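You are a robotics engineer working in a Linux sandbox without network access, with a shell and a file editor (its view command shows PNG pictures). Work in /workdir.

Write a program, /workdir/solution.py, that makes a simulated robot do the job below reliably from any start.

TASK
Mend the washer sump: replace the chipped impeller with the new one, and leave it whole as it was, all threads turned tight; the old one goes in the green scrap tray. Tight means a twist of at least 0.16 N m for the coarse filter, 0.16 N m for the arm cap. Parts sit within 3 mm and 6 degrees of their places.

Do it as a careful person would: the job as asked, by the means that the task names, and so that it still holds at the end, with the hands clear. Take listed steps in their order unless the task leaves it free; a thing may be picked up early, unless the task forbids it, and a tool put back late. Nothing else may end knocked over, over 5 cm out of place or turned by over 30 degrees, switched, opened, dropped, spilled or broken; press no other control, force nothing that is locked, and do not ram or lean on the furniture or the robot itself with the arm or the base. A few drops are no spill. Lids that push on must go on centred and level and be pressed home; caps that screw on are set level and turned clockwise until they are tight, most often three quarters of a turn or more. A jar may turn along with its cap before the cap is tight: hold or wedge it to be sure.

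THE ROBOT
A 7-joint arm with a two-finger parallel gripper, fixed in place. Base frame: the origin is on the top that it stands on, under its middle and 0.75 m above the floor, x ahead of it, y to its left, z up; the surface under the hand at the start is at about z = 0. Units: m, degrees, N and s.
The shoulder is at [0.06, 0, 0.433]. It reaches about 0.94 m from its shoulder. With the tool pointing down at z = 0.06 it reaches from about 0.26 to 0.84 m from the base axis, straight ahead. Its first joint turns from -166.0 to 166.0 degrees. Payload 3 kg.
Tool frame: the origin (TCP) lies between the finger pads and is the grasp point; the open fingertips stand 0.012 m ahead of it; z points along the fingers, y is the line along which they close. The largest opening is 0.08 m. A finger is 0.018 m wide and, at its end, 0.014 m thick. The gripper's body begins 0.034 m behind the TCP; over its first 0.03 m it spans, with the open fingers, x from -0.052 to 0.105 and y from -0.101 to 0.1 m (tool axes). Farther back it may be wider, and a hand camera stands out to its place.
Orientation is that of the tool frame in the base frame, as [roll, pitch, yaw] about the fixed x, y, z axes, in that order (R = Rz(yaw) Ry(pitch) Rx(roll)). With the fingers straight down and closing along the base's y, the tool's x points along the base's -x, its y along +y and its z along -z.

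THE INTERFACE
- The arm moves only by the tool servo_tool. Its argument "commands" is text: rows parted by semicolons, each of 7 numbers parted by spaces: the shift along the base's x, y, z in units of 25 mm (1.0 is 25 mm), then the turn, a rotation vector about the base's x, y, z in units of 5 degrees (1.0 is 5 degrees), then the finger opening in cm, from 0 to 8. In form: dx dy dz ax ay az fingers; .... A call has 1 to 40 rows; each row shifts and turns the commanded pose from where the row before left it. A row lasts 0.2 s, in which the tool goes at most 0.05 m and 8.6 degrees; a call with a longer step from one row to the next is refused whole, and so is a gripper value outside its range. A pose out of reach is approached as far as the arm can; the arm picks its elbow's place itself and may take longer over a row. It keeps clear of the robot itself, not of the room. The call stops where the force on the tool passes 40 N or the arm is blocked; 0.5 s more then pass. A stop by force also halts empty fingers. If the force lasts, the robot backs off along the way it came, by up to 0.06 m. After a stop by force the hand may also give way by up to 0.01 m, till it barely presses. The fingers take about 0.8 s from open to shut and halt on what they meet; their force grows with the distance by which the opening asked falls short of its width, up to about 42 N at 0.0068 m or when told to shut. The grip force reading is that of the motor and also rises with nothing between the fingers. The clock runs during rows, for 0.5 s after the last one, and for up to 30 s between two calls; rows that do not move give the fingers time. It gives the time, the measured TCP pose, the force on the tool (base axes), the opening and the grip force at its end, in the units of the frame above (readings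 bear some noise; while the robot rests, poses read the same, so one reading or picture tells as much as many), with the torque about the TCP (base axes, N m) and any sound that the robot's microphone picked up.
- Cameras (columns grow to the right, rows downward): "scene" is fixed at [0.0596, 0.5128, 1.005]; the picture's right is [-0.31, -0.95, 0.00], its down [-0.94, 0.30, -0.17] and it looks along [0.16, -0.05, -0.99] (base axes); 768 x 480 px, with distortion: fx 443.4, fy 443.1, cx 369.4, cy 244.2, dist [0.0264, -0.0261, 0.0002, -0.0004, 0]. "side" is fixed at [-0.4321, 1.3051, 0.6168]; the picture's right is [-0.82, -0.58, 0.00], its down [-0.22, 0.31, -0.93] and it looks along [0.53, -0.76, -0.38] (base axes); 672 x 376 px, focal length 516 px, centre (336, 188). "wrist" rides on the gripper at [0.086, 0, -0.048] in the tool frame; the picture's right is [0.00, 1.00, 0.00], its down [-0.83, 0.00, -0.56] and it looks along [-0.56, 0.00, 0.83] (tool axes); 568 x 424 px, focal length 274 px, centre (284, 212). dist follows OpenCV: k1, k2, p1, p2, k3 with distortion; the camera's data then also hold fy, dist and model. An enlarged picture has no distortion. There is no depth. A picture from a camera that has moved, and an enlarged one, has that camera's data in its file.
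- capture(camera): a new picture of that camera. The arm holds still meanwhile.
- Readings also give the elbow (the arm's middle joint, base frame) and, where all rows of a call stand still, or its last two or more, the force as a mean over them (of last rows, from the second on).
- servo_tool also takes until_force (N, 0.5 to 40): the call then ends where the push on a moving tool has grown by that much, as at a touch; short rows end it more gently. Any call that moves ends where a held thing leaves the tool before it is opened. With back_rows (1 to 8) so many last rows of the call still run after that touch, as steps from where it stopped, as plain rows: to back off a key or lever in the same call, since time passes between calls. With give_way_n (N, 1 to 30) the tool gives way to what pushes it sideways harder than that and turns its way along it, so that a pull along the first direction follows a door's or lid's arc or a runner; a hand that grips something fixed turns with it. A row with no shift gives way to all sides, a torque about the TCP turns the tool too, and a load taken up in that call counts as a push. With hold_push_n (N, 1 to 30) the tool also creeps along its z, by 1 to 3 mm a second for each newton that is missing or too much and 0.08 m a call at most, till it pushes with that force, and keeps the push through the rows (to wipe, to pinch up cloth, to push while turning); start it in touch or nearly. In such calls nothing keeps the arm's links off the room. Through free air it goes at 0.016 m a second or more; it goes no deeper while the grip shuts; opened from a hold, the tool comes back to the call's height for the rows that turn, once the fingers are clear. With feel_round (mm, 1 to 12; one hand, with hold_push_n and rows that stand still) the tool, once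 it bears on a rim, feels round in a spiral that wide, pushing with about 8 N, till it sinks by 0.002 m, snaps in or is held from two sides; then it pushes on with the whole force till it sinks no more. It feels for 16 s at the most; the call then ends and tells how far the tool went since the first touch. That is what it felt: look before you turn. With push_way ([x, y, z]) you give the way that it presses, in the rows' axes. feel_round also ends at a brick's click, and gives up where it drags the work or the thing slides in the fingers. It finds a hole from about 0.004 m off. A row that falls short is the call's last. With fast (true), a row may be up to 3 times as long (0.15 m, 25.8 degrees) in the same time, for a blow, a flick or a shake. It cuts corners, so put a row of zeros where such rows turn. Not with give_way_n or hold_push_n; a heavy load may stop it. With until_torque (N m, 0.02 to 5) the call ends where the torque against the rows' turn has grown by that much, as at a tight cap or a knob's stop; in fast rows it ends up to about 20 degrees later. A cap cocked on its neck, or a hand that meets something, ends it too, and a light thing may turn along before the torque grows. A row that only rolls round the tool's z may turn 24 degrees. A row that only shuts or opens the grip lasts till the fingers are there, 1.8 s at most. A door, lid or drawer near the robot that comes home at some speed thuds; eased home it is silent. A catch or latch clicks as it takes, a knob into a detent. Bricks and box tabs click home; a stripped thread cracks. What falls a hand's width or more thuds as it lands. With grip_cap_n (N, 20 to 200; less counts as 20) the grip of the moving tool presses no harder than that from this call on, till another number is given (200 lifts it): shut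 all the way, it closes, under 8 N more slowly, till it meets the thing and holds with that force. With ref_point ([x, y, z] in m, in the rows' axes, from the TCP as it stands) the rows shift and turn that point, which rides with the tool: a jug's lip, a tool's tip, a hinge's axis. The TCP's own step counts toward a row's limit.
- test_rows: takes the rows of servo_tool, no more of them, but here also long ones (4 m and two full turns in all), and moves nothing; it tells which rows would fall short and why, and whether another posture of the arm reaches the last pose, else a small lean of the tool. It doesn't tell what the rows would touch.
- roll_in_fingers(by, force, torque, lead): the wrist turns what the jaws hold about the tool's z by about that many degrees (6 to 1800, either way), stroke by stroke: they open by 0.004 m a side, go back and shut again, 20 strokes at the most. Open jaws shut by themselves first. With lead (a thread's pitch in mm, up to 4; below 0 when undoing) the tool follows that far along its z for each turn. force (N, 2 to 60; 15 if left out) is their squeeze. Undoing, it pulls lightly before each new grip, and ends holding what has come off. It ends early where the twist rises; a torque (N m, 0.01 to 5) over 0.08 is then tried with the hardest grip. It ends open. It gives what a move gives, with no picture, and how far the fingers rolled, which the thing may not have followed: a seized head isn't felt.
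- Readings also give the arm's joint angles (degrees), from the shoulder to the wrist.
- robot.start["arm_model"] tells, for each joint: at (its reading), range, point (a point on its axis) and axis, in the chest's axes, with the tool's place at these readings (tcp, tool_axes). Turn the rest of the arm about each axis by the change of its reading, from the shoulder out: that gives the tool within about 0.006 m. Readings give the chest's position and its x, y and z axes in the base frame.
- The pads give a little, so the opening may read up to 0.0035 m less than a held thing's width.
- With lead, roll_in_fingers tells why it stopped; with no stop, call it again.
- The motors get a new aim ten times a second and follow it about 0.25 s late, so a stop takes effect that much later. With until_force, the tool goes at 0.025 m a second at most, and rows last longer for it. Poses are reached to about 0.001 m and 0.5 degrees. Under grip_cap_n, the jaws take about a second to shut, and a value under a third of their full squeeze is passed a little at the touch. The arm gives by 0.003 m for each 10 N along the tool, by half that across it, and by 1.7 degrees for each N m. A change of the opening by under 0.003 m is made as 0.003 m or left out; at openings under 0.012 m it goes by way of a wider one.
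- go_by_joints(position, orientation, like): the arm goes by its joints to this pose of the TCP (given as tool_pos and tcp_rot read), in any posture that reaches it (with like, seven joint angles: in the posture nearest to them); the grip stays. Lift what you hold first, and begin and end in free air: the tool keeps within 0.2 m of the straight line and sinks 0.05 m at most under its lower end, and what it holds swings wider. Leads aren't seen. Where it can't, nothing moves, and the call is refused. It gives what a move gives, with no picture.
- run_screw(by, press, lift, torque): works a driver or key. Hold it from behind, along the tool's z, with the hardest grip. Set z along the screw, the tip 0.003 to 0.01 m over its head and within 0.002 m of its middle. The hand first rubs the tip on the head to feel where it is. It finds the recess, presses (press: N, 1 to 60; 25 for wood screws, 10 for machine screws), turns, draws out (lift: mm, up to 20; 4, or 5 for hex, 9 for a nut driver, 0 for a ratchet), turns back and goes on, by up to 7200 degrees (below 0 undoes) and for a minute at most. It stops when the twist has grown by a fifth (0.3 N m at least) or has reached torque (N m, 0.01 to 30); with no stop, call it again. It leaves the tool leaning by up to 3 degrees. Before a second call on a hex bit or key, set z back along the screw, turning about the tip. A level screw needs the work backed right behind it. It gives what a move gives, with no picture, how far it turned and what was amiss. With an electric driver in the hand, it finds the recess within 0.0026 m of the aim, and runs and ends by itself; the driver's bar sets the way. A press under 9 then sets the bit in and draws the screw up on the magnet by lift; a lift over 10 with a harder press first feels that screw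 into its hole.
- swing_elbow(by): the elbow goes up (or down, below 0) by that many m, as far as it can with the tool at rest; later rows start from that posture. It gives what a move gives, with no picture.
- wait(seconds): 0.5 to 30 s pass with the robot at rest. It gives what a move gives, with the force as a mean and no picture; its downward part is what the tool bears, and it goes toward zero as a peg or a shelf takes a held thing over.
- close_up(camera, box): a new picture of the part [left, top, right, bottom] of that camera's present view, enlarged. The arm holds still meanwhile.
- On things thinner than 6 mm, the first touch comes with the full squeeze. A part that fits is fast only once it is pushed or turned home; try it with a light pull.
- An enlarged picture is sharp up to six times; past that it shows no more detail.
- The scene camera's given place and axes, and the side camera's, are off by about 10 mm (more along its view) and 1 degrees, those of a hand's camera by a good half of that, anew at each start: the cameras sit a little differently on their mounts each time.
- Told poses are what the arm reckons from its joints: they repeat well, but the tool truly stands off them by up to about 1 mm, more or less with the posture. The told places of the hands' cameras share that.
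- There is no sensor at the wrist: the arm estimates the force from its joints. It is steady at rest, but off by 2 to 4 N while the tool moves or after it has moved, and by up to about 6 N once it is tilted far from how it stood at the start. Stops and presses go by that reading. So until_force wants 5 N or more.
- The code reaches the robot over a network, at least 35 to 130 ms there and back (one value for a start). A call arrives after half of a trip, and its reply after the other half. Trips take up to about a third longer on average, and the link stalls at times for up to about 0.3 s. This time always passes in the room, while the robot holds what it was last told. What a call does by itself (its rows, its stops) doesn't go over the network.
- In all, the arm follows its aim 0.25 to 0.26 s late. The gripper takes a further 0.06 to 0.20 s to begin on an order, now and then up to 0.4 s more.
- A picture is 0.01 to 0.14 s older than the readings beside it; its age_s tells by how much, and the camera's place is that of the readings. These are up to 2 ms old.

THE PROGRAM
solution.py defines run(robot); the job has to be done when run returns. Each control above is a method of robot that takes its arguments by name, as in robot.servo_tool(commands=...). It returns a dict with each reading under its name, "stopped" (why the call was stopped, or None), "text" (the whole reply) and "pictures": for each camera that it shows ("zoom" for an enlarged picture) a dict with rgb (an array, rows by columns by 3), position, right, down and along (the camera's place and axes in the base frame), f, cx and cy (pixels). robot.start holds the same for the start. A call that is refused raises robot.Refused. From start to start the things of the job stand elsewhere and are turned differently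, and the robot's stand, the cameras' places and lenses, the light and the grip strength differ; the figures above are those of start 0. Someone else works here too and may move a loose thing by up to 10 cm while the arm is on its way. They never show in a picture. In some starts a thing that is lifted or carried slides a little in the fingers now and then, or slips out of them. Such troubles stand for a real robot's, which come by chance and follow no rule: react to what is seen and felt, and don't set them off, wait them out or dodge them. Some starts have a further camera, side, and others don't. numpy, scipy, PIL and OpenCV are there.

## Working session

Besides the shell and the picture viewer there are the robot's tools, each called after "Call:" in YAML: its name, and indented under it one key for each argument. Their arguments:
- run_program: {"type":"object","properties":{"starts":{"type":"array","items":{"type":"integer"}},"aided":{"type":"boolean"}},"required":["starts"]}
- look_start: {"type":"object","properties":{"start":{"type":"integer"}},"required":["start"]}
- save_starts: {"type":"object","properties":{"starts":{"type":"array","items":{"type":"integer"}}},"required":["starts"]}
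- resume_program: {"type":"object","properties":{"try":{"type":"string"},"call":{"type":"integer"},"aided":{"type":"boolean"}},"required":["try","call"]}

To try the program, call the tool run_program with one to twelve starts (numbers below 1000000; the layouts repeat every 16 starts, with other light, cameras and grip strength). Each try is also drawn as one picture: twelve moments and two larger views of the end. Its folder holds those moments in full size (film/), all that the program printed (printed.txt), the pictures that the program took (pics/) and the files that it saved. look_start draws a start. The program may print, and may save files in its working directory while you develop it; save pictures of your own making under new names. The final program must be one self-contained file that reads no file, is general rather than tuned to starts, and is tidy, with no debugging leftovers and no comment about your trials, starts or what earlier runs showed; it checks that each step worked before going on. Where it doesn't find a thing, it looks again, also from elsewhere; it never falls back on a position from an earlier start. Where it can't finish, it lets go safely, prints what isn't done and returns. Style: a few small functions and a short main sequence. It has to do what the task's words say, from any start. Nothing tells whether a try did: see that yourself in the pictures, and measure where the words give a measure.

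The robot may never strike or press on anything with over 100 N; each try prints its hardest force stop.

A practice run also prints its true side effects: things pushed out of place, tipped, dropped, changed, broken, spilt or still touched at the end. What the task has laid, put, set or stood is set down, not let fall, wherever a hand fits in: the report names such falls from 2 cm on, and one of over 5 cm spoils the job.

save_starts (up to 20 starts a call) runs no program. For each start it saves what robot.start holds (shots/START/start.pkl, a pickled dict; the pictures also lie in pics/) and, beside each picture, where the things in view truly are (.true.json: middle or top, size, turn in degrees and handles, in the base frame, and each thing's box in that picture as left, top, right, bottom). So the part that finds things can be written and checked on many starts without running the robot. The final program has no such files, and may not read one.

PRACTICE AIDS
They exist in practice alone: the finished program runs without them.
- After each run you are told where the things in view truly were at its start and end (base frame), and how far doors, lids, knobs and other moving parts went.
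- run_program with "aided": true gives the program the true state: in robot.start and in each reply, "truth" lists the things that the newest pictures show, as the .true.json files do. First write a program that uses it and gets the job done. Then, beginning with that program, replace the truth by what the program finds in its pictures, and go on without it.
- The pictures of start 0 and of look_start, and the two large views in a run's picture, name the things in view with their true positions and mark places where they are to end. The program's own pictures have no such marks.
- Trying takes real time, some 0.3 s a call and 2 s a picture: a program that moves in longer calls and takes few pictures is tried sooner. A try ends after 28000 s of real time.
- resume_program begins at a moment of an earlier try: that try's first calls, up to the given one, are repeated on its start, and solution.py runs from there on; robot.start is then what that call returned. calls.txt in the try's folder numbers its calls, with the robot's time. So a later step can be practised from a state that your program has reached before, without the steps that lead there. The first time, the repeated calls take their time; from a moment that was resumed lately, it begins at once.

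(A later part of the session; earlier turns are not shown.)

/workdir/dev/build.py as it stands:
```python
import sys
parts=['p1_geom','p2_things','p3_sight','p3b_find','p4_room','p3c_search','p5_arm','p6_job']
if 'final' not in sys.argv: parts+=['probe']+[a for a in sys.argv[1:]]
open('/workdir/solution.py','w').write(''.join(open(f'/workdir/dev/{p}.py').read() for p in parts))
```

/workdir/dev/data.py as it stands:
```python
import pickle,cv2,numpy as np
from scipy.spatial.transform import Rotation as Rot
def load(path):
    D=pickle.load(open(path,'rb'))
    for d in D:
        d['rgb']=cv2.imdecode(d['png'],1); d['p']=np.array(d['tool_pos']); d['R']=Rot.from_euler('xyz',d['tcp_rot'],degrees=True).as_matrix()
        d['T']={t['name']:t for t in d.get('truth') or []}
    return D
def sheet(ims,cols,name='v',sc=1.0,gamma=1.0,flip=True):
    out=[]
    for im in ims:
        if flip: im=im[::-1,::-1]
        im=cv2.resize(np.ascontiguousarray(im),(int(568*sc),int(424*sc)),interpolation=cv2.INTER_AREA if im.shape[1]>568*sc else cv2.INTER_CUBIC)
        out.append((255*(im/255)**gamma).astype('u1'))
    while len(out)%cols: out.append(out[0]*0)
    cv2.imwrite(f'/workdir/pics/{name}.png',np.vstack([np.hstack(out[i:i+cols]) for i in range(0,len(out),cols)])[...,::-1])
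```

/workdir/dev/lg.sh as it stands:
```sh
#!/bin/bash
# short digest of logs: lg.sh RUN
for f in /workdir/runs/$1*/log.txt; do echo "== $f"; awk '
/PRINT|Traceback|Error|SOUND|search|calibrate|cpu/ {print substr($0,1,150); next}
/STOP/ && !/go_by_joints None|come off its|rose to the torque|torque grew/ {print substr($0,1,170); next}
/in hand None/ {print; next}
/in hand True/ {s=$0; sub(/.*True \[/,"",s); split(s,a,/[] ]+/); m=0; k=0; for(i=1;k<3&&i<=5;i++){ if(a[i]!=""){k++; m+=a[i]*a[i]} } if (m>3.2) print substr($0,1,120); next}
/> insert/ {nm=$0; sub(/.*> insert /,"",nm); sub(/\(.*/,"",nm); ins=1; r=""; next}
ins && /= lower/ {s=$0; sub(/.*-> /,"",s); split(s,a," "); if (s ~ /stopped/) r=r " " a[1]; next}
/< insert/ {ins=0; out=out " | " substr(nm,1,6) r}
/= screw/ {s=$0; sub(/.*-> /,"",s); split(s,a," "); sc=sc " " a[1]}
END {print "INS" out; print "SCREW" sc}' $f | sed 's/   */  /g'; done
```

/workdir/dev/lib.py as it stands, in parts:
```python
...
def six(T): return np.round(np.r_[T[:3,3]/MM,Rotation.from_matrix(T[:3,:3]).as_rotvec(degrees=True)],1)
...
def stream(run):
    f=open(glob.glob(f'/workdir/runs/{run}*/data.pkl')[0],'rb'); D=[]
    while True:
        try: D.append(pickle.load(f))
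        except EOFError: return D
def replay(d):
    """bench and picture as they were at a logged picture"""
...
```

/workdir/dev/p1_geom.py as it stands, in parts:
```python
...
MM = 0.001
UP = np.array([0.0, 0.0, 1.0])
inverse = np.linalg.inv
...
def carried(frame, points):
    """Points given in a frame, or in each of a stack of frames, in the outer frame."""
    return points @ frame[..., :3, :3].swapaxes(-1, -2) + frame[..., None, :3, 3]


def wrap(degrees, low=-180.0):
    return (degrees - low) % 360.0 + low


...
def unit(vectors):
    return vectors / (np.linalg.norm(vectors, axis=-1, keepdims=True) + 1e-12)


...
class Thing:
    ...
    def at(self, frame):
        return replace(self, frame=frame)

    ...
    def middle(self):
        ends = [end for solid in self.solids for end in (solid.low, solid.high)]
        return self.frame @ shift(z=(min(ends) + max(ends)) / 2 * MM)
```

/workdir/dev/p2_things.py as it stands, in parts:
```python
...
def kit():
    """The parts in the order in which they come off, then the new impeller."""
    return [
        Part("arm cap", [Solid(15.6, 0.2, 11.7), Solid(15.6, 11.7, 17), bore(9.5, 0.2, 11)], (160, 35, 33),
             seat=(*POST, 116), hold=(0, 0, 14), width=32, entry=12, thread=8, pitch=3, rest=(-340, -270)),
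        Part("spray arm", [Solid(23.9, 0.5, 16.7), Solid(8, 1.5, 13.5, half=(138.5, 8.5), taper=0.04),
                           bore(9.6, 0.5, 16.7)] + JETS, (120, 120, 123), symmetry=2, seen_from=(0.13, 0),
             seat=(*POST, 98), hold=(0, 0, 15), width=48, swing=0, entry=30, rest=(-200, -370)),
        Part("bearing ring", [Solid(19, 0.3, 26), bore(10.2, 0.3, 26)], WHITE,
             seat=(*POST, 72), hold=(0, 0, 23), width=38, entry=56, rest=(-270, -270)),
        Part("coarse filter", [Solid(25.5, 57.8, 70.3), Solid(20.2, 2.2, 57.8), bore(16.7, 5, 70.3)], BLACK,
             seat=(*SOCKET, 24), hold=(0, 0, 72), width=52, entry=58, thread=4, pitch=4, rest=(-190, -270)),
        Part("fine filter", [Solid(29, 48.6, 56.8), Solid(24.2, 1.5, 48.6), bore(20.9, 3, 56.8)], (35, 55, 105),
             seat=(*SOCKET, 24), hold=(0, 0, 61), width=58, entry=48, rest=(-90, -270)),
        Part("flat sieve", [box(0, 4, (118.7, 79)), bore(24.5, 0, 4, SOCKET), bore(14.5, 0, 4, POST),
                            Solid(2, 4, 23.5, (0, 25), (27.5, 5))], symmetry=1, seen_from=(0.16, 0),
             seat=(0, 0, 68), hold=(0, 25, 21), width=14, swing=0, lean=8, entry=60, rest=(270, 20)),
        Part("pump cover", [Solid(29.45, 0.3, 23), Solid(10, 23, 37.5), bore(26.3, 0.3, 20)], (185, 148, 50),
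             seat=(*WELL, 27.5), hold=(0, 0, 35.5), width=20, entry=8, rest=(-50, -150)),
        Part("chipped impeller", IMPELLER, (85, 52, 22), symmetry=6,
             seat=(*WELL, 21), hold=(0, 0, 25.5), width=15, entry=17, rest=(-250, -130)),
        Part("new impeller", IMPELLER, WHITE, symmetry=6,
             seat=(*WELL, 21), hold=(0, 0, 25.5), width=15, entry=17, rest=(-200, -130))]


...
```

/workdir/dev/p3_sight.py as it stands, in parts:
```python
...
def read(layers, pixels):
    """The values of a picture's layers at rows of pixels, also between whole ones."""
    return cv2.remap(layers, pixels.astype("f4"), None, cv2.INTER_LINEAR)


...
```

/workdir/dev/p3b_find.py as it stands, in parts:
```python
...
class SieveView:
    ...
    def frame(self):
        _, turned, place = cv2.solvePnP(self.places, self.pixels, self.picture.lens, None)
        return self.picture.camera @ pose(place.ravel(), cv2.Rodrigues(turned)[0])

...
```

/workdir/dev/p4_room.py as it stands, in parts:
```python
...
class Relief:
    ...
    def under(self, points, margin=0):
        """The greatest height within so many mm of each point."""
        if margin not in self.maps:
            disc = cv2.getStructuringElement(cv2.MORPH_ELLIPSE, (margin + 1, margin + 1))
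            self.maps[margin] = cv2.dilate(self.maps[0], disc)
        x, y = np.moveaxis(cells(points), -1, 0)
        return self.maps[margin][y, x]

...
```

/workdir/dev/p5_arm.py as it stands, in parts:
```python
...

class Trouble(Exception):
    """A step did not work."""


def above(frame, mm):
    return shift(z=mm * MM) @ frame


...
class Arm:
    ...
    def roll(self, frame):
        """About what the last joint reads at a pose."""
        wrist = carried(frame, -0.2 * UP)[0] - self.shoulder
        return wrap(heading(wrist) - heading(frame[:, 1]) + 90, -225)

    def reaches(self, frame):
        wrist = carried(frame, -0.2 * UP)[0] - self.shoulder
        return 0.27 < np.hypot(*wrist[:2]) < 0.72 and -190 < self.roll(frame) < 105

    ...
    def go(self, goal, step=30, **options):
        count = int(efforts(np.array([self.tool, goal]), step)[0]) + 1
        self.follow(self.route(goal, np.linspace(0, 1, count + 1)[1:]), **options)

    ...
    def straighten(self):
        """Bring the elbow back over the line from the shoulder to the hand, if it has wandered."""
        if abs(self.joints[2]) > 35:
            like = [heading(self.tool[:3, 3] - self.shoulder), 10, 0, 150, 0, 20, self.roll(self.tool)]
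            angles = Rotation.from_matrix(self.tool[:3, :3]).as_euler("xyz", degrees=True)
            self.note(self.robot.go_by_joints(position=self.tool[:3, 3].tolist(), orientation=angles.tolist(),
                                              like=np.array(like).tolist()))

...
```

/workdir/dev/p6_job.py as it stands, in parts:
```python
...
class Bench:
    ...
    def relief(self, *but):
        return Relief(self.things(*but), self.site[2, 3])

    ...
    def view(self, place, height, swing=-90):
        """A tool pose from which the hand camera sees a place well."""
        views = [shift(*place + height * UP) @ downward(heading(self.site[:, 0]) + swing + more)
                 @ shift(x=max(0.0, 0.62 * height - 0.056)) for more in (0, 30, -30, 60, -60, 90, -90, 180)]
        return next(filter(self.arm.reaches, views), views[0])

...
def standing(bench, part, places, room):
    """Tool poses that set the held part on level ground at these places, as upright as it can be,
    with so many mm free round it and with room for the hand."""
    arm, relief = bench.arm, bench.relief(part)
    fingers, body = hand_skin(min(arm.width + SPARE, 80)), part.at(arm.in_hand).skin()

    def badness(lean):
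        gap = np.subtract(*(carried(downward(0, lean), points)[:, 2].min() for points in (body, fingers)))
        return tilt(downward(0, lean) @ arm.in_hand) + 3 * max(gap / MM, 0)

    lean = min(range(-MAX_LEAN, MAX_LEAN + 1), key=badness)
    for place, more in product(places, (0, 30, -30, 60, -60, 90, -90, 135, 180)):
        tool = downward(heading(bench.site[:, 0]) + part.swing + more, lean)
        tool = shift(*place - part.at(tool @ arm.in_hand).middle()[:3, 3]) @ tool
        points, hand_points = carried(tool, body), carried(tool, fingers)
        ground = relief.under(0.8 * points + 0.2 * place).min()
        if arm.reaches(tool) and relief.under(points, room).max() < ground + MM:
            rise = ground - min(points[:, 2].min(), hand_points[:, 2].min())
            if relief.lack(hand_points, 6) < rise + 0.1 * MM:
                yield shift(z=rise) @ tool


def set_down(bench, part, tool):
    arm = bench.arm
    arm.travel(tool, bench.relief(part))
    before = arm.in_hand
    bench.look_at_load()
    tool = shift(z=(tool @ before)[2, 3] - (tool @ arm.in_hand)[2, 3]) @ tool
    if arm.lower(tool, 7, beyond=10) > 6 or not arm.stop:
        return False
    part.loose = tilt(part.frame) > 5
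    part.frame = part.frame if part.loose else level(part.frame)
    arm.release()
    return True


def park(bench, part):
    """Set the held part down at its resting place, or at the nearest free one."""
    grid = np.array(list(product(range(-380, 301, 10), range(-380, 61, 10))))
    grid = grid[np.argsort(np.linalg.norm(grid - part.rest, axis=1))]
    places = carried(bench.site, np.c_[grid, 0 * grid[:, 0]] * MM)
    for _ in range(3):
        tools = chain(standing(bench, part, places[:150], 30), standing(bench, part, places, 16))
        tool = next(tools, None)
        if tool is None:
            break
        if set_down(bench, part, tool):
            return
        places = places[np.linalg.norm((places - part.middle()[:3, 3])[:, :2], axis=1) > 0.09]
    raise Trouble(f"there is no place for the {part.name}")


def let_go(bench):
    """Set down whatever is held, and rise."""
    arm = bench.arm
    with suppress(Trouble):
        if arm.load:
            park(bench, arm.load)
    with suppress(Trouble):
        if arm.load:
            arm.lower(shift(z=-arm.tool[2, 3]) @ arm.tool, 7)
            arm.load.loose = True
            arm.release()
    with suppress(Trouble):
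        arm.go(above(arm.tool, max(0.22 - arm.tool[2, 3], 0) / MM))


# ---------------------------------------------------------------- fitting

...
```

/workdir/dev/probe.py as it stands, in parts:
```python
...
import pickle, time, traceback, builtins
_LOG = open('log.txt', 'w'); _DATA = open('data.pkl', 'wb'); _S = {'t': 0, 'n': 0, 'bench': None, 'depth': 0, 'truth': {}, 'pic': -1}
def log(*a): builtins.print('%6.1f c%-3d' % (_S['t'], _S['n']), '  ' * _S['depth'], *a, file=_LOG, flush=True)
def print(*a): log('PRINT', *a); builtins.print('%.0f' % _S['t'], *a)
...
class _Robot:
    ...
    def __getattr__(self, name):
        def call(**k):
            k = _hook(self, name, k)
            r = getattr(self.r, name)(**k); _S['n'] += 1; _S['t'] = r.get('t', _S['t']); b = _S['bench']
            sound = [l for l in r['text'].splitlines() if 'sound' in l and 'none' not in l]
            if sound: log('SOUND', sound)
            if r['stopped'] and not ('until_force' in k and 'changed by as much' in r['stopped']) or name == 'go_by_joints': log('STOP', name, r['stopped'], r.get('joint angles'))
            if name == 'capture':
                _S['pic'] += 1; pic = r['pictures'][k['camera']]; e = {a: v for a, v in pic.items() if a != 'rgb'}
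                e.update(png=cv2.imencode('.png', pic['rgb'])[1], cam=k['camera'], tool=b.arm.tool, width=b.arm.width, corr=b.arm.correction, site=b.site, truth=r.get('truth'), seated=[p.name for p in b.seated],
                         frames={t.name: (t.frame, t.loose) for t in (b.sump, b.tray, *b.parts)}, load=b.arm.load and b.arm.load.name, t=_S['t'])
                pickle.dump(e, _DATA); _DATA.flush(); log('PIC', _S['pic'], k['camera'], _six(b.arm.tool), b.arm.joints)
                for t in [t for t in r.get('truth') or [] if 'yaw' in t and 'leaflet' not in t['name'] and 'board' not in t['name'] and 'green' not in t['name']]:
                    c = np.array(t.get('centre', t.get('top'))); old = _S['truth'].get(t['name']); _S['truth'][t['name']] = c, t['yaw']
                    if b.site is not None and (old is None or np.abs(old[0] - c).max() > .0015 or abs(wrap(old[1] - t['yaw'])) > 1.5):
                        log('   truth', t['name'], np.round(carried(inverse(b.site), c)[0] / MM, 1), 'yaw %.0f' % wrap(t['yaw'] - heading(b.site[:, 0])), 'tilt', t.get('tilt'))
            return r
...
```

Call:
run_program:
  starts: [0,1,2,5]
  aided: true

```text
start 0: the program ran to its end; ended at 767 s after 287 calls; force stops 0; side effects: none; picture: runs/022_start0/film.png
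truly, at the start (base frame, m): new impeller middle [0.118, 0.57, 0.02], turned -70.0 degrees; flat sieve middle [0.32, 0.347, 0.08], turned -90.0 degrees; fine filter middle [0.284, 0.343, 0.053], turned -90.0 degrees; bearing ring middle [0.32, 0.271, 0.085], turned -90.0 degrees; spray arm middle [0.32, 0.271, 0.107], turned -90.0 degrees; coarse filter middle [0.284, 0.343, 0.06], turned -90.0 degrees; arm cap middle [0.32, 0.271, 0.125], turned -90.0 degrees; scrap tray top [0.285, 0.605, 0.016], turned 160.0 degrees; washer sump middle [0.32, 0.347, 0.07], turned -90.0 degrees
truly, at the end (base frame, m): new impeller middle [0.32, 0.418, 0.033], turned -90.0 degrees; flat sieve middle [0.32, 0.346, 0.08], turned -90.0 degrees; fine filter middle [0.283, 0.342, 0.053], turned -89.0 degrees; bearing ring middle [0.319, 0.27, 0.085], turned -134.0 degrees; spray arm middle [0.319, 0.27, 0.107], turned -90.0 degrees; coarse filter middle [0.284, 0.342, 0.06], turned 98.0 degrees; arm cap middle [0.32, 0.27, 0.125], turned 85.0 degrees; chipped impeller middle [0.285, 0.606, 0.029], turned -104.0 degrees; scrap tray top [0.285, 0.605, 0.016], turned 160.0 degrees; green scrap tray middle [0.285, 0.605, 0.023], turned 160.0 degrees; washer sump middle [0.32, 0.346, 0.07], turned -90.0 degrees; red tea towel middle [0.221, 0.874, 0.032], its own corners [[0.174, 1.004, 0.001], [0.203, 0.845, 0.001], [0.269, 0.821, 0.007], [0.238, 0.94, 0.065]], 14% lying open; dishwasher sump board middle [0.39, 0.347, 0.006], turned -90.0 degrees; leaflet middle [0.547, 0.347, 0.145], turned -90.0 degrees
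767 The sump is mended.

start 1: the program ran to its end; ended at 463 s after 194 calls; force stops 0; side effects: none; picture: runs/022_start1/film.png
truly, at the start (base frame, m): new impeller middle [0.226, 0.419, 0.025], turned 60.0 degrees; flat sieve middle [0.32, 0.247, 0.08], turned -90.0 degrees; fine filter middle [0.284, 0.243, 0.053], turned -90.0 degrees; bearing ring middle [0.32, 0.171, 0.085], turned -90.0 degrees; spray arm middle [0.32, 0.171, 0.107], turned -90.0 degrees; coarse filter middle [0.284, 0.243, 0.06], turned -90.0 degrees; arm cap middle [0.32, 0.171, 0.125], turned -90.0 degrees; scrap tray top [0.345, 0.497, 0.016], turned -90.0 degrees; leaflet middle [0.547, 0.247, 0.145], turned -90.0 degrees; washer sump middle [0.32, 0.247, 0.07], turned -90.0 degrees; dishwasher sump board middle [0.39, 0.247, 0.006], turned -90.0 degrees
truly, at the end (base frame, m): new impeller middle [0.32, 0.319, 0.033], turned -30.0 degrees; flat sieve middle [0.331, -0.033, 0.024], turned -90.0 degrees; fine filter middle [0.05, 0.337, 0.029], turned -90.0 degrees; bearing ring middle [0.049, 0.517, 0.013], turned -90.0 degrees; spray arm middle [-0.051, 0.447, 0.009], turned -90.0 degrees; pump cover middle [0.32, 0.319, 0.047], turned -96.0 degrees; coarse filter middle [0.05, 0.436, 0.036], turned 91.0 degrees; arm cap middle [0.049, 0.587, 0.009], turned 77.0 degrees; chipped impeller middle [0.345, 0.497, 0.029], turned -91.0 degrees; scrap tray top [0.345, 0.497, 0.016], turned -90.0 degrees; washer sump middle [0.32, 0.247, 0.07], turned -90.0 degrees; dishwasher sump board middle [0.39, 0.247, 0.006], turned -90.0 degrees; leaflet middle [0.547, 0.247, 0.145], turned -90.0 degrees
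432 Trying again: the arm did not arrive ()
436 Trying again: the arm did not arrive ()
440 Trying again: the arm did not arrive ()
444 Trying again: the arm did not arrive ()
449 Trying again: the arm did not arrive ()
453 Trying again: the arm did not arrive ()
457 Trying again: the arm did not arrive ()
461 Trying again: the arm did not arrive ()
463 Not done: fit the flat sieve; fit the fine filter; fit the coarse filter; fit the bearing ring; fit the spray arm; fit the arm cap; see that the chipped impeller is still in the tray

start 2: the program ran to its end; ended at 784 s after 287 calls; force stops 0; side effects: none; picture: runs/022_start2/film.png
truly, at the start (base frame, m): new impeller middle [0.535, 0.306, 0.025], turned 15.0 degrees; flat sieve middle [0.472, 0.019, 0.08], turned -135.0 degrees; fine filter middle [0.443, 0.042, 0.053], turned -135.0 degrees; bearing ring middle [0.418, -0.035, 0.085], turned -135.0 degrees; spray arm middle [0.418, -0.035, 0.107], turned -135.0 degrees; coarse filter middle [0.443, 0.042, 0.06], turned -135.0 degrees; arm cap middle [0.418, -0.035, 0.125], turned -135.0 degrees; scrap tray top [0.652, 0.196, 0.016], turned 16.0 degrees; washer sump middle [0.472, 0.019, 0.07], turned -135.0 degrees; green scrap tray middle [0.652, 0.196, 0.023], turned 16.0 degrees
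truly, at the end (base frame, m): new impeller middle [0.523, 0.07, 0.033], turned -16.0 degrees; flat sieve middle [0.472, 0.02, 0.08], turned -136.0 degrees; fine filter middle [0.444, 0.043, 0.053], turned -135.0 degrees; bearing ring middle [0.417, -0.033, 0.085], turned -132.0 degrees; spray arm middle [0.417, -0.033, 0.107], turned -136.0 degrees; coarse filter middle [0.443, 0.043, 0.06], turned 56.0 degrees; arm cap middle [0.417, -0.033, 0.125], turned 45.0 degrees; chipped impeller middle [0.653, 0.196, 0.029], turned -135.0 degrees; scrap tray top [0.652, 0.196, 0.016], turned 16.0 degrees; green scrap tray middle [0.652, 0.196, 0.023], turned 16.0 degrees; washer sump middle [0.471, 0.02, 0.07], turned -135.0 degrees; dishwasher sump board middle [0.521, -0.03, 0.006], turned -135.0 degrees; red tea towel middle [0.774, 0.461, 0.032], its own corners [[0.833, 0.586, 0.001], [0.742, 0.453, 0.001], [0.771, 0.39, 0.007], [0.833, 0.496, 0.065]], 14% lying open; leaflet middle [0.632, -0.141, 0.145], turned -135.0 degrees
574 Trying again: the bearing ring slipped out of the fingers
784 The sump is mended.

start 5: the program ran to its end; ended at 475 s after 197 calls; force stops 0; side effects: none; picture: runs/022_start5/film.png
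truly, at the start (base frame, m): new impeller middle [0.19, 0.564, 0.025], turned -112.0 degrees; flat sieve middle [0.32, 0.347, 0.08], turned -90.0 degrees; fine filter middle [0.284, 0.343, 0.053], turned -90.0 degrees; bearing ring middle [0.32, 0.271, 0.085], turned -90.0 degrees; spray arm middle [0.32, 0.271, 0.107], turned -90.0 degrees; coarse filter middle [0.284, 0.343, 0.06], turned -90.0 degrees; arm cap middle [0.32, 0.271, 0.125], turned -90.0 degrees; scrap tray top [0.302, 0.608, 0.016], turned 57.0 degrees
truly, at the end (base frame, m): new impeller middle [0.32, 0.419, 0.033], turned -90.0 degrees; flat sieve middle [0.341, 0.066, 0.024], turned -90.0 degrees; fine filter middle [0.05, 0.437, 0.029], turned -90.0 degrees; bearing ring middle [0.049, 0.617, 0.013], turned -91.0 degrees; spray arm middle [-0.05, 0.548, 0.009], turned -92.0 degrees; pump cover middle [0.32, 0.419, 0.047], turned -86.0 degrees; coarse filter middle [0.049, 0.536, 0.036], turned 91.0 degrees; arm cap middle [0.049, 0.687, 0.009], turned 89.0 degrees; chipped impeller middle [0.303, 0.608, 0.029], turned -91.0 degrees; scrap tray top [0.302, 0.608, 0.016], turned 57.0 degrees; washer sump middle [0.32, 0.347, 0.07], turned -90.0 degrees; dishwasher sump board middle [0.39, 0.347, 0.006], turned -90.0 degrees; leaflet middle [0.547, 0.347, 0.145], turned -90.0 degrees
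443 Trying again: the arm did not arrive ()
447 Trying again: the arm did not arrive ()
451 Trying again: the arm did not arrive ()
456 Trying again: the arm did not arrive ()
460 Trying again: the arm did not arrive ()
465 Trying again: the arm did not arrive ()
469 Trying again: the arm did not arrive ()
473 Trying again: the arm did not arrive ()
475 Not done: fit the flat sieve; fit the fine filter; fit the coarse filter; fit the bearing ring; fit the spray arm; fit the arm cap; see that the chipped impeller is still in the tray
```

```bash
cd /workdir/dev && ./lg.sh 022 | grep -v "did not arrive" | awk '!s[substr($0,14)]++' | head -70; grep -A8 "> put_on flat sieve" ../runs/022_start1/log.txt | head -14 | cut -c1-220
```

```text
== /workdir/runs/022_start0/log.txt
  15.4 c14  = calibrate  -> [(345.9 -319.0 0.4 y89.9 t0.3) (-6.1 -12.0 68.7 y0.2 t0.0) 0.14]  
  18.3 c16  = search scrap trayNone -> (-255.5 -40.1 15.5 y-109.1 t1.4) [5.4s] 
  28.8 c20  = search new impellerNone -> (-223.0 -196.6 10.3 y-155.3 t27.1) [11.9s] 
 766.6 c287  PRINT The sump is mended.
 766.6 c287  cpu 38.065151376
INS | new im 0.43 | pump c 0.01 | flat s 0.12 | fine f -1.16 | coarse 0.43 | bearin -0.11 | spray  0.08 | arm ca 0.12
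SCREW -1181.00 -481.00 351.00 1087.00
== /workdir/runs/022_start1/log.txt
  15.6 c13  = calibrate  -> [(250.4 -323.9 -7.1 y89.9 t0.3) (4.8 0.8 69.0 y0.2 t0.1) 0.16]  
  20.4 c16  = search scrap trayNone -> (-249.5 19.6 13.5 y-177.8 t1.1) [6.4s] 
  32.3 c20  = search new impellerNone -> (-172.4 -93.1 11.4 y-30.3 t1.5) [12.0s] 
 463.1 c194  PRINT Not done: fit the flat sieve; fit the fine filter; fit the coarse filter; fit the bearing ring; fit the spray arm; fit the arm cap;
 463.1 c194  cpu 33.238612462
INS | new im -0.41 | pump c 0.22
SCREW -1171.00 -481.00
== /workdir/runs/022_start2/log.txt
  15.1 c13  = calibrate  -> [(354.8 -328.7 -14.4 y-224.8 t0.6) (7.5 -6.1 69.8 y-0.2 t0.2) 0.12]  
  18.0 c15  = search scrap trayNone -> (-251.7 -0.8 13.8 y-209.4 t0.7) [6.8s] 
  30.3 c19  = search new impellerNone -> (-248.7 -158.3 12.1 y-29.9 t0.7) [12.6s] 
 315.5 c95  in hand True [-1.  0.3  1.6] [-0.2  0.2 -0. ]
 574.3 c223  STOP servo_tool stopped in row 7: the held thing left the tool; the commanded pose is now the measured one [23.3, 34.1, 2.3, 133.3, -5.2, 12.3, 75.7]
 574.3 c223  PRINT Trying again: the bearing ring slipped out of the fingers
 578.1 c226  = search bearing ring(-167.7 -121.0 60.2 y-0.2 t0.3) -> (-217.2 -176.6 11.8 y14.6 t0.6) [6.3s] 
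 784.4 c287  cpu 47.999627577
INS | new im -0.17 | pump c 0.08 | flat s -0.03 | fine f -1.02 | coarse 0.38 | bearin -0.97 | spray  -0.58 | arm ca -0.90
SCREW -1181.00 -471.00 360.00 1131.00
== /workdir/runs/022_start5/log.txt
  16.8 c14  = calibrate  -> [(349.0 -325.1 -8.7 y-269.8 t0.4) (3.4 -4.3 69.4 y-0.1 t0.1) 0.10]  
  19.8 c16  = search scrap trayNone -> (-259.6 -25.5 16.9 y-213.9 t1.8) [6.2s] 
  28.6 c18  = search scrap tray(-259.6 -25.5 16.9 y-213.9 t1.8) -> (-260.6 -17.8 10.8 y-213.6 t0.4) [2.8s] 
  36.6 c22  = search new impellerNone -> (-217.2 -129.6 12.1 y-22.5 t0.7) [12.1s] 
 193.4 c47  in hand True [-0.2 -0.3  3.8] [-0.  -0.  2.2]
 325.0 c97  in hand True [-1.1  0.1  5.3] [ 0.  0.4 -0.1]
 475.0 c197  cpu 36.237880918
INS | new im 0.05 | pump c 0.84
 426.1 c161  > put_on flat sieve(279.8 10.1 12.6 y-0.1 t0.0)
 426.1 c161    > locate flat sieve(279.8 10.1 12.6 y-0.1 t0.0)
 430.5 c163      PIC 34 wrist (322.4 10.1 184.5 y-180.4 t179.6) [38.3, -11.5, -68.9, 173.7, -47.2, 14.8, -73.8]
 430.5 c163      = sieve_view  -> n1133 (280.1 10.1 11.8 y-0.0 t0.2)  
 430.5 c163    < locate -> True  
 430.5 c163    > take flat sieve(280.1 10.1 11.8 y-0.0 t0.2)
 430.5 c163      = choose_hold flat sieve(280.1 10.1 11.8 y-0.0 t0.2) -> [(221.1 -320.8 20.0 y-90.2 t172.0) 14]  
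 432.1 c164  PRINT Trying again: the arm did not arrive ()
 432.1 c164  > let_go 
--
 433.2 c165  > put_on flat sieve(280.1 10.1 11.8 y-0.0 t0.2)
 433.2 c165    > locate flat sieve(280.1 10.1 11.8 y-0.0 t0.2)
 434.7 c167      PIC 35 wrist (322.5 11.2 183.3 y-180.2 t179.7) [39.5, -10.7, -69.3, 173.5, -45.9, 14.4, -74.6]
 434.7 c167      = sieve_view  -> n1126 (280.1 10.0 11.6 y0.0 t0.2)  
```

```bash
cd /workdir/dev && python3 - <<'EOF'
import pickle
st=pickle.load(open('/workdir/shots/1/start.pkl','rb')); m=st['arm_model']
for k,v in m.items(): print(k,v)
EOF
grep -h "PIC" ../runs/022*/log.txt | sed 's/.*\[//; s/\]//' | python3 -c "
import sys,numpy as np
J=np.array([[float(x) for x in l.split(',')] for l in sys.stdin]); print(J.min(0),J.max(0))"
```

```text
at [10.87, -15.57, 1.46, 146.64, 0.51, 48.94, 11.88]
range [[-164.0, 164.0], [-99.0, 99.0], [-164.0, 164.0], [6.0, 174.0], [-164.0, 164.0], [-33.0, 179.0], [-209.0, 119.0]]
point [[0.06, 0.0, 0.0], [0.06, 0.0, 0.0], [-0.0233, -0.016, 0.3044], [0.0543, 0.0011, 0.3266], [0.3904, 0.0729, 0.1365], [0.3904, 0.0729, 0.1365], [0.4765, 0.0911, 0.0295]]
axis [[0.0, 0.0, 1.0], [-0.1886, 0.9821, 0.0], [-0.2636, -0.0506, 0.9633], [-0.2127, 0.9771, -0.0069], [0.7376, 0.156, -0.657], [-0.207, 0.9783, -0.0001], [-0.0002, -0.0002, -1.0]]
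slides [False, False, False, False, False, False, False]
tcp [0.4765, 0.0911, -0.0705]
tool_axes [[-1.0, -0.0011, 0.0002], [-0.0011, 1.0, -0.0002], [-0.0002, -0.0002, -1.0]]
[ -61.5  -38.4  -71.    84.6  -58.5  -13.5 -124.4] [105.9  61.7 120.5 173.8  59.3  57.7 101.7]
```

```bash
cd /workdir/dev && python3 - <<'EOF'
s=open('p5_arm.py').read()
s=s.replace('''        wrist = carried(frame, -0.2 * UP)[0] - self.shoulder
        return 0.27 < np.hypot(*wrist[:2]) < 0.72 and -190 < self.roll(frame) < 105
''','''        wrist = carried(frame, -0.207 * UP)[0] - self.shoulder
        wrist -= 0.088 * unit(np.cross(frame[:3, 2], np.cross(wrist * (1, 1, 0), frame[:3, 2]))) + SHOULDER_HEIGHT * UP
        return 0.24 < np.linalg.norm(wrist) < 0.69 and -190 < self.roll(frame) < 105
''')
s=s.replace('''class Trouble(Exception):''','''SHOULDER_HEIGHT = 0.433


class Trouble(Exception):''').replace("the arm\n\n\nSHOULDER","the arm\n\nSHOULDER")
open('p5_arm.py','w').write(s)
s=open('p6_job.py').read()
s=s.replace("if arm.reaches(tool) and relief.under(points, room).max() < ground + MM:","if arm.reaches(above(tool, 130)) and arm.reaches(tool) and relief.under(points, room).max() < ground + MM:")
s=s.replace("range(-380, 301, 10), range(-380, 61, 10)","range(-380, 331, 10), range(-380, 101, 10)")
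open('p6_job.py','w').write(s)
s=open('p2_things.py').read()
s=s.replace("rest=(270, 20)","rest=(290, 40)")
open('p2_things.py','w').write(s)
EOF
cat > t14.py <<'EOF'
from lib import *
import sys
for run in ('022_start0','022_start1','022_start2'):
  for d in stream(run):
    if d['load']=='flat sieve':
        b,p=replay(d); part=b.arm.load; t=time.time()
        def set_down(bench,part,tool):
            f=tool@b.arm.in_hand; print(run,'sieve',six(inverse(b.site)@f),'tool',six(inverse(b.site)@tool)[:3],'r',np.hypot(*(tool[:2,3]-b.arm.shoulder[:2])),'roll',b.arm.roll(tool),time.time()-t)
            v=b.view(part.at(f).middle()[:3,3],*part.seen_from); print('   view',six(inverse(b.site)@v),b.arm.reaches(v)); return True
        park.__globals__['set_down']=set_down; park(b,part); break
EOF
python3 t14.py
```

```text
022_start0 sieve [280.  30.  12.  -0.  -0.   0.] tool [280.  55.  33.] r 0.3226953507375037 roll -73.2787012674919 0.46315956115722656
   view [301.6  67.4 183.8 155.9  90.    0. ] True
022_start1 sieve [280.  30.  12.  -0.  -0.  -0.] tool [280.  55.  33.] r 0.31764610860625747 roll -91.07731819331605 0.42372870445251465
   view [301.6  67.4 183.7 155.9  90.    0. ] True
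022_start2 sieve [280.  40.  12.   0.  -0.  60.] tool [258.3  52.5  33. ] r 0.33360330051860576 roll -138.66853957966975 0.4439406394958496
   view [317.4  61.6 183.8 173.9  46.6   0. ] True
```

```bash
cd /workdir/dev && python3 - <<'EOF'
s=open('probe.py').read()
s=s.replace('''                    if b.site is not None and (old is None''','''                    if old is not None and np.linalg.norm(old[0] - c) > .008 and t['name'] not in _S['held'] and b.site is not None:
                        log('MOVED', t['name'], np.round(carried(inverse(b.site), old[0])[0] / MM), np.round(carried(inverse(b.site), c)[0] / MM), 'yaw %.0f' % wrap(old[1] - t['yaw']), 'last seen', old[2])
                    if not (b.arm.load and b.arm.load.name == t['name']): _S['held'].discard(t['name'])
                    if b.site is not None and (old is None''')
s=s.replace("_S['truth'][t['name']] = c, t['yaw']","_S['truth'][t['name']] = c, t['yaw'], _S['t']")
s=s.replace("'pic': -1}","'pic': -1, 'held': set()}")
s=s.replace("            sound = [","            if b.arm.load: _S['held'].add(b.arm.load.name)\n            sound = [")
open('probe.py','w').write(s)
s=open('lg.sh').read().replace("PRINT|","PRINT|MOVED|"); open('lg.sh','w').write(s)
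s=open('p6_job.py').read()
s=s.replace('''        arm.go(above(arm.tool, max(0.22 - arm.tool[2, 3], 0) / MM))
''','''        arm.go(above(arm.tool, max(0.22 - arm.tool[2, 3], 0) / MM))
    with suppress(Trouble, arm.robot.Refused):
        arm.straighten()
''')
open('p6_job.py','w').write(s)
EOF
python3 build.py
```

```text
(no output)
```

Call:
run_program:
  starts: [1,4,5,6,7,8,9,15]
  aided: true

```text
start 1: the program ran to its end; ended at 761 s after 281 calls; force stops 0; side effects: none; picture: runs/023_start1/film.png
truly, at the start (base frame, m): new impeller middle [0.226, 0.419, 0.025], turned 60.0 degrees; flat sieve middle [0.32, 0.247, 0.08], turned -90.0 degrees; fine filter middle [0.284, 0.243, 0.053], turned -90.0 degrees; bearing ring middle [0.32, 0.171, 0.085], turned -90.0 degrees; spray arm middle [0.32, 0.171, 0.107], turned -90.0 degrees; coarse filter middle [0.284, 0.243, 0.06], turned -90.0 degrees; arm cap middle [0.32, 0.171, 0.125], turned -90.0 degrees; scrap tray top [0.345, 0.497, 0.016], turned -90.0 degrees; leaflet middle [0.547, 0.247, 0.145], turned -90.0 degrees; washer sump middle [0.32, 0.247, 0.07], turned -90.0 degrees; dishwasher sump board middle [0.39, 0.247, 0.006], turned -90.0 degrees
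truly, at the end (base frame, m): new impeller middle [0.32, 0.317, 0.033], turned -30.0 degrees; flat sieve middle [0.319, 0.245, 0.08], turned -91.0 degrees; fine filter middle [0.283, 0.242, 0.053], turned -91.0 degrees; bearing ring middle [0.318, 0.169, 0.085], turned -108.0 degrees; spray arm middle [0.319, 0.169, 0.107], turned -90.0 degrees; coarse filter middle [0.283, 0.241, 0.06], turned 89.0 degrees; arm cap middle [0.318, 0.169, 0.125], turned 59.0 degrees; chipped impeller middle [0.345, 0.497, 0.029], turned -89.0 degrees; scrap tray top [0.345, 0.497, 0.016], turned -90.0 degrees; green scrap tray middle [0.345, 0.497, 0.023], turned -90.0 degrees; washer sump middle [0.319, 0.245, 0.07], turned -90.0 degrees; dishwasher sump board middle [0.39, 0.247, 0.006], turned -90.0 degrees; leaflet middle [0.547, 0.247, 0.145], turned -90.0 degrees; red tea towel middle [0.221, 0.774, 0.032], its own corners [[0.174, 0.904, 0.001], [0.203, 0.745, 0.001], [0.269, 0.721, 0.007], [0.238, 0.84, 0.065]], 14% lying open
761 The sump is mended.

start 4: the program ran to its end; ended at 820 s after 296 calls; force stops 0; side effects: none; picture: runs/023_start4/film.png
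truly, at the start (base frame, m): new impeller middle [0.465, 0.201, 0.025], turned 105.0 degrees; flat sieve middle [0.472, 0.019, 0.08], turned -135.0 degrees; fine filter middle [0.443, 0.042, 0.053], turned -135.0 degrees; bearing ring middle [0.418, -0.035, 0.085], turned -135.0 degrees; spray arm middle [0.418, -0.035, 0.107], turned -135.0 degrees; coarse filter middle [0.443, 0.042, 0.06], turned -135.0 degrees; arm cap middle [0.418, -0.035, 0.125], turned -135.0 degrees; scrap tray top [0.666, 0.178, 0.016], turned -135.0 degrees; washer sump middle [0.472, 0.019, 0.07], turned -135.0 degrees; leaflet middle [0.632, -0.141, 0.145], turned -135.0 degrees; dishwasher sump board middle [0.521, -0.031, 0.006], turned -135.0 degrees
truly, at the end (base frame, m): new impeller middle [0.52, 0.068, 0.033], turned 105.0 degrees; flat sieve middle [0.47, 0.017, 0.08], turned -135.0 degrees; fine filter middle [0.441, 0.04, 0.053], turned -135.0 degrees; bearing ring middle [0.416, -0.036, 0.085], turned -136.0 degrees; spray arm middle [0.416, -0.036, 0.107], turned -134.0 degrees; coarse filter middle [0.441, 0.04, 0.06], turned 46.0 degrees; arm cap middle [0.416, -0.036, 0.125], turned -101.0 degrees; chipped impeller middle [0.666, 0.179, 0.029], turned -134.0 degrees; scrap tray top [0.666, 0.178, 0.016], turned -135.0 degrees; green scrap tray middle [0.666, 0.178, 0.023], turned -135.0 degrees; washer sump middle [0.469, 0.018, 0.07], turned -135.0 degrees; dishwasher sump board middle [0.521, -0.031, 0.006], turned -135.0 degrees; leaflet middle [0.632, -0.141, 0.145], turned -135.0 degrees; red tea towel middle [0.774, 0.461, 0.032], its own corners [[0.833, 0.586, 0.001], [0.742, 0.453, 0.001], [0.771, 0.39, 0.007], [0.833, 0.496, 0.065]], 14% lying open
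651 Trying again: the fingers did not close on the arm cap
820 The sump is mended.

start 5: the program ran to its end; ended at 770 s after 275 calls; force stops 0; side effects: none; picture: runs/023_start5/film.png
truly, at the start (base frame, m): new impeller middle [0.19, 0.564, 0.025], turned -112.0 degrees; flat sieve middle [0.32, 0.347, 0.08], turned -90.0 degrees; fine filter middle [0.284, 0.343, 0.053], turned -90.0 degrees; bearing ring middle [0.32, 0.271, 0.085], turned -90.0 degrees; spray arm middle [0.32, 0.271, 0.107], turned -90.0 degrees; coarse filter middle [0.284, 0.343, 0.06], turned -90.0 degrees; arm cap middle [0.32, 0.271, 0.125], turned -90.0 degrees; scrap tray top [0.302, 0.608, 0.016], turned 57.0 degrees
truly, at the end (base frame, m): new impeller middle [0.32, 0.419, 0.033], turned -90.0 degrees; flat sieve middle [0.318, 0.347, 0.08], turned -90.0 degrees; fine filter middle [0.282, 0.343, 0.053], turned -90.0 degrees; bearing ring middle [0.319, 0.271, 0.085], turned -120.0 degrees; spray arm middle [0.318, 0.27, 0.107], turned -90.0 degrees; coarse filter middle [0.283, 0.343, 0.06], turned 89.0 degrees; arm cap middle [0.318, 0.27, 0.125], turned 94.0 degrees; chipped impeller middle [0.303, 0.608, 0.029], turned -90.0 degrees; scrap tray top [0.302, 0.608, 0.016], turned 57.0 degrees; green scrap tray middle [0.302, 0.608, 0.023], turned 57.0 degrees; washer sump middle [0.319, 0.346, 0.07], turned -90.0 degrees; red tea towel middle [0.221, 0.874, 0.032], its own corners [[0.174, 1.004, 0.001], [0.203, 0.845, 0.001], [0.269, 0.821, 0.007], [0.238, 0.94, 0.065]], 14% lying open; dishwasher sump board middle [0.39, 0.347, 0.006], turned -90.0 degrees; leaflet middle [0.547, 0.347, 0.145], turned -90.0 degrees
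770 The sump is mended.

start 6: the program ran to its end; ended at 746 s after 275 calls; force stops 0; side effects: none; picture: runs/023_start6/film.png
truly, at the start (base frame, m): new impeller middle [0.134, 0.553, 0.025], turned -66.0 degrees; flat sieve middle [0.32, 0.347, 0.08], turned -90.0 degrees; fine filter middle [0.284, 0.343, 0.053], turned -90.0 degrees; bearing ring middle [0.32, 0.271, 0.085], turned -90.0 degrees; spray arm middle [0.32, 0.271, 0.107], turned -90.0 degrees; coarse filter middle [0.284, 0.343, 0.06], turned -90.0 degrees; arm cap middle [0.32, 0.271, 0.125], turned -90.0 degrees; scrap tray top [0.345, 0.597, 0.016], turned -90.0 degrees; green scrap tray middle [0.345, 0.597, 0.023], turned -90.0 degrees; washer sump middle [0.32, 0.347, 0.07], turned -90.0 degrees
truly, at the end (base frame, m): new impeller middle [0.32, 0.419, 0.033], turned -30.0 degrees; flat sieve middle [0.32, 0.348, 0.08], turned -90.0 degrees; fine filter middle [0.284, 0.343, 0.053], turned -95.0 degrees; bearing ring middle [0.32, 0.271, 0.085], turned -80.0 degrees; spray arm middle [0.319, 0.271, 0.107], turned -91.0 degrees; coarse filter middle [0.284, 0.343, 0.06], turned 96.0 degrees; arm cap middle [0.319, 0.271, 0.125], turned 104.0 degrees; chipped impeller middle [0.345, 0.598, 0.029], turned -89.0 degrees; scrap tray top [0.345, 0.597, 0.016], turned -90.0 degrees; green scrap tray middle [0.345, 0.597, 0.023], turned -90.0 degrees; washer sump middle [0.32, 0.347, 0.07], turned -90.0 degrees; dishwasher sump board middle [0.39, 0.347, 0.006], turned -90.0 degrees; leaflet middle [0.547, 0.347, 0.145], turned -90.0 degrees; red tea towel middle [0.221, 0.874, 0.032], its own corners [[0.174, 1.004, 0.001], [0.203, 0.845, 0.001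], [0.269, 0.821, 0.007], [0.238, 0.94, 0.065]], 14% lying open
746 The sump is mended.

start 7: the program ran to its end; ended at 769 s after 278 calls; force stops 0; side effects: none; picture: runs/023_start7/film.png
truly, at the start (base frame, m): new impeller middle [0.516, 0.25, 0.025], turned -163.0 degrees; flat sieve middle [0.472, 0.019, 0.08], turned -135.0 degrees; fine filter middle [0.443, 0.042, 0.053], turned -135.0 degrees; bearing ring middle [0.418, -0.035, 0.085], turned -135.0 degrees; spray arm middle [0.418, -0.035, 0.107], turned -135.0 degrees; coarse filter middle [0.443, 0.042, 0.06], turned -135.0 degrees; arm cap middle [0.418, -0.035, 0.125], turned -135.0 degrees; scrap tray top [0.666, 0.178, 0.016], turned -135.0 degrees; washer sump middle [0.472, 0.019, 0.07], turned -135.0 degrees; leaflet middle [0.632, -0.141, 0.145], turned -135.0 degrees; dishwasher sump board middle [0.521, -0.031, 0.006], turned -135.0 degrees
truly, at the end (base frame, m): new impeller middle [0.522, 0.07, 0.033], turned 105.0 degrees; flat sieve middle [0.471, 0.019, 0.08], turned -135.0 degrees; fine filter middle [0.443, 0.042, 0.053], turned -136.0 degrees; bearing ring middle [0.417, -0.034, 0.085], turned -164.0 degrees; spray arm middle [0.417, -0.035, 0.107], turned -135.0 degrees; coarse filter middle [0.443, 0.042, 0.06], turned 45.0 degrees; arm cap middle [0.417, -0.034, 0.125], turned 19.0 degrees; chipped impeller middle [0.667, 0.178, 0.029], turned -135.0 degrees; scrap tray top [0.666, 0.178, 0.016], turned -135.0 degrees; green scrap tray middle [0.666, 0.178, 0.023], turned -135.0 degrees; washer sump middle [0.471, 0.019, 0.07], turned -135.0 degrees; dishwasher sump board middle [0.521, -0.031, 0.006], turned -135.0 degrees;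 leaflet middle [0.632, -0.141, 0.145], turned -135.0 degrees; red tea towel middle [0.774, 0.461, 0.032], its own corners [[0.833, 0.586, 0.001], [0.742, 0.453, 0.001], [0.771, 0.39, 0.007], [0.833, 0.496, 0.065]], 14% lying open
769 The sump is mended.

start 8: the program ran to its end; ended at 789 s after 295 calls; force stops 0; side effects: none; picture: runs/023_start8/film.png
truly, at the start (base frame, m): new impeller middle [0.436, 0.192, 0.025], turned -79.0 degrees; flat sieve middle [0.472, 0.019, 0.08], turned -135.0 degrees; fine filter middle [0.443, 0.042, 0.053], turned -135.0 degrees; bearing ring middle [0.418, -0.035, 0.085], turned -135.0 degrees; spray arm middle [0.418, -0.035, 0.107], turned -135.0 degrees; coarse filter middle [0.443, 0.042, 0.06], turned -135.0 degrees; arm cap middle [0.418, -0.035, 0.125], turned -135.0 degrees; scrap tray top [0.666, 0.178, 0.016], turned -135.0 degrees; washer sump middle [0.472, 0.019, 0.07], turned -135.0 degrees; leaflet middle [0.632, -0.141, 0.145], turned -135.0 degrees; dishwasher sump board middle [0.521, -0.031, 0.006], turned -135.0 degrees
truly, at the end (base frame, m): new impeller middle [0.522, 0.069, 0.033], turned -75.0 degrees; flat sieve middle [0.471, 0.019, 0.08], turned -135.0 degrees; fine filter middle [0.442, 0.042, 0.053], turned -136.0 degrees; bearing ring middle [0.417, -0.034, 0.085], turned -120.0 degrees; spray arm middle [0.416, -0.034, 0.107], turned -135.0 degrees; coarse filter middle [0.443, 0.042, 0.06], turned 17.0 degrees; arm cap middle [0.417, -0.034, 0.125], turned 34.0 degrees; chipped impeller middle [0.665, 0.179, 0.029], turned -135.0 degrees; scrap tray top [0.666, 0.178, 0.016], turned -135.0 degrees; green scrap tray middle [0.666, 0.178, 0.023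], turned -135.0 degrees; washer sump middle [0.471, 0.019, 0.07], turned -135.0 degrees; dishwasher sump board middle [0.521, -0.031, 0.006], turned -135.0 degrees; leaflet middle [0.632, -0.141, 0.145], turned -135.0 degrees; red tea towel middle [0.774, 0.461, 0.032], its own corners [[0.833, 0.586, 0.001], [0.742, 0.453, 0.001], [0.771, 0.39, 0.007], [0.833, 0.496, 0.065]], 14% lying open
384 Trying again: the fingers did not close on the new impeller
788 The sump is mended.

start 9: the program ran to its end; ended at 772 s after 275 calls; force stops 0; side effects: none; picture: runs/023_start9/film.png
truly, at the start (base frame, m): new impeller middle [0.373, 0.102, 0.025], turned 14.0 degrees; flat sieve middle [0.472, 0.019, 0.08], turned -135.0 degrees; fine filter middle [0.443, 0.042, 0.053], turned -135.0 degrees; bearing ring middle [0.418, -0.035, 0.085], turned -135.0 degrees; spray arm middle [0.418, -0.035, 0.107], turned -135.0 degrees; coarse filter middle [0.443, 0.042, 0.06], turned -135.0 degrees; arm cap middle [0.418, -0.035, 0.125], turned -135.0 degrees; scrap tray top [0.666, 0.178, 0.016], turned -135.0 degrees; leaflet middle [0.632, -0.141, 0.145], turned -135.0 degrees; washer sump middle [0.472, 0.019, 0.07], turned -135.0 degrees; dishwasher sump board middle [0.521, -0.031, 0.006], turned -135.0 degrees; green scrap tray middle [0.666, 0.178, 0.023], turned -135.0 degrees
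truly, at the end (base frame, m): new impeller middle [0.521, 0.069, 0.033], turned -15.0 degrees; flat sieve middle [0.471, 0.017, 0.08], turned -135.0 degrees; fine filter middle [0.442, 0.04, 0.053], turned -135.0 degrees; bearing ring middle [0.417, -0.036, 0.085], turned -164.0 degrees; spray arm middle [0.417, -0.036, 0.107], turned -134.0 degrees; coarse filter middle [0.442, 0.041, 0.06], turned 47.0 degrees; arm cap middle [0.417, -0.036, 0.125], turned 46.0 degrees; chipped impeller middle [0.666, 0.178, 0.029], turned -135.0 degrees; scrap tray top [0.666, 0.178, 0.016], turned -135.0 degrees; green scrap tray middle [0.666, 0.178, 0.023], turned -135.0 degrees; washer sump middle [0.471, 0.018, 0.07], turned -135.0 degrees; dishwasher sump board middle [0.521, -0.031, 0.006], turned -135.0 degrees; leaflet middle [0.632, -0.141, 0.145], turned -135.0 degrees; red tea towel middle [0.774, 0.461, 0.032], its own corners [[0.833, 0.586, 0.001], [0.742, 0.453, 0.001], [0.771, 0.39, 0.007], [0.833, 0.496, 0.065]], 14% lying open
772 The sump is mended.

start 15: the program ran to its end; ended at 773 s after 286 calls; force stops 0; side effects: none; picture: runs/023_start15/film.png
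truly, at the start (base frame, m): new impeller middle [0.12, 0.591, 0.021], turned -65.0 degrees; flat sieve middle [0.32, 0.347, 0.08], turned -90.0 degrees; fine filter middle [0.284, 0.343, 0.053], turned -90.0 degrees; bearing ring middle [0.32, 0.271, 0.085], turned -90.0 degrees; spray arm middle [0.32, 0.271, 0.107], turned -90.0 degrees; coarse filter middle [0.284, 0.343, 0.06], turned -90.0 degrees; arm cap middle [0.32, 0.271, 0.125], turned -90.0 degrees; scrap tray top [0.31, 0.602, 0.016], turned -83.0 degrees; leaflet middle [0.547, 0.347, 0.145], turned -90.0 degrees; washer sump middle [0.32, 0.347, 0.07], turned -90.0 degrees; dishwasher sump board middle [0.39, 0.347, 0.006], turned -90.0 degrees
truly, at the end (base frame, m): new impeller middle [0.32, 0.417, 0.033], turned -89.0 degrees; flat sieve middle [0.321, 0.346, 0.08], turned -90.0 degrees; fine filter middle [0.285, 0.341, 0.053], turned -90.0 degrees; bearing ring middle [0.32, 0.27, 0.085], turned -90.0 degrees; spray arm middle [0.321, 0.269, 0.107], turned -90.0 degrees; coarse filter middle [0.284, 0.341, 0.06], turned 63.0 degrees; arm cap middle [0.32, 0.269, 0.125], turned 59.0 degrees; chipped impeller middle [0.311, 0.602, 0.029], turned -91.0 degrees; scrap tray top [0.31, 0.602, 0.016], turned -83.0 degrees; green scrap tray middle [0.31, 0.602, 0.023], turned -83.0 degrees; washer sump middle [0.32, 0.345, 0.07], turned -90.0 degrees; dishwasher sump board middle [0.39, 0.347, 0.006], turned -90.0 degrees; red tea towel middle [0.221, 0.874, 0.032], its own corners [[0.174, 1.004, 0.001], [0.203, 0.845, 0.001], [0.269, 0.821, 0.007], [0.238, 0.94, 0.065]], 14% lying open; leaflet middle [0.547, 0.347, 0.145], turned -90.0 degrees
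773 The sump is mended.
```

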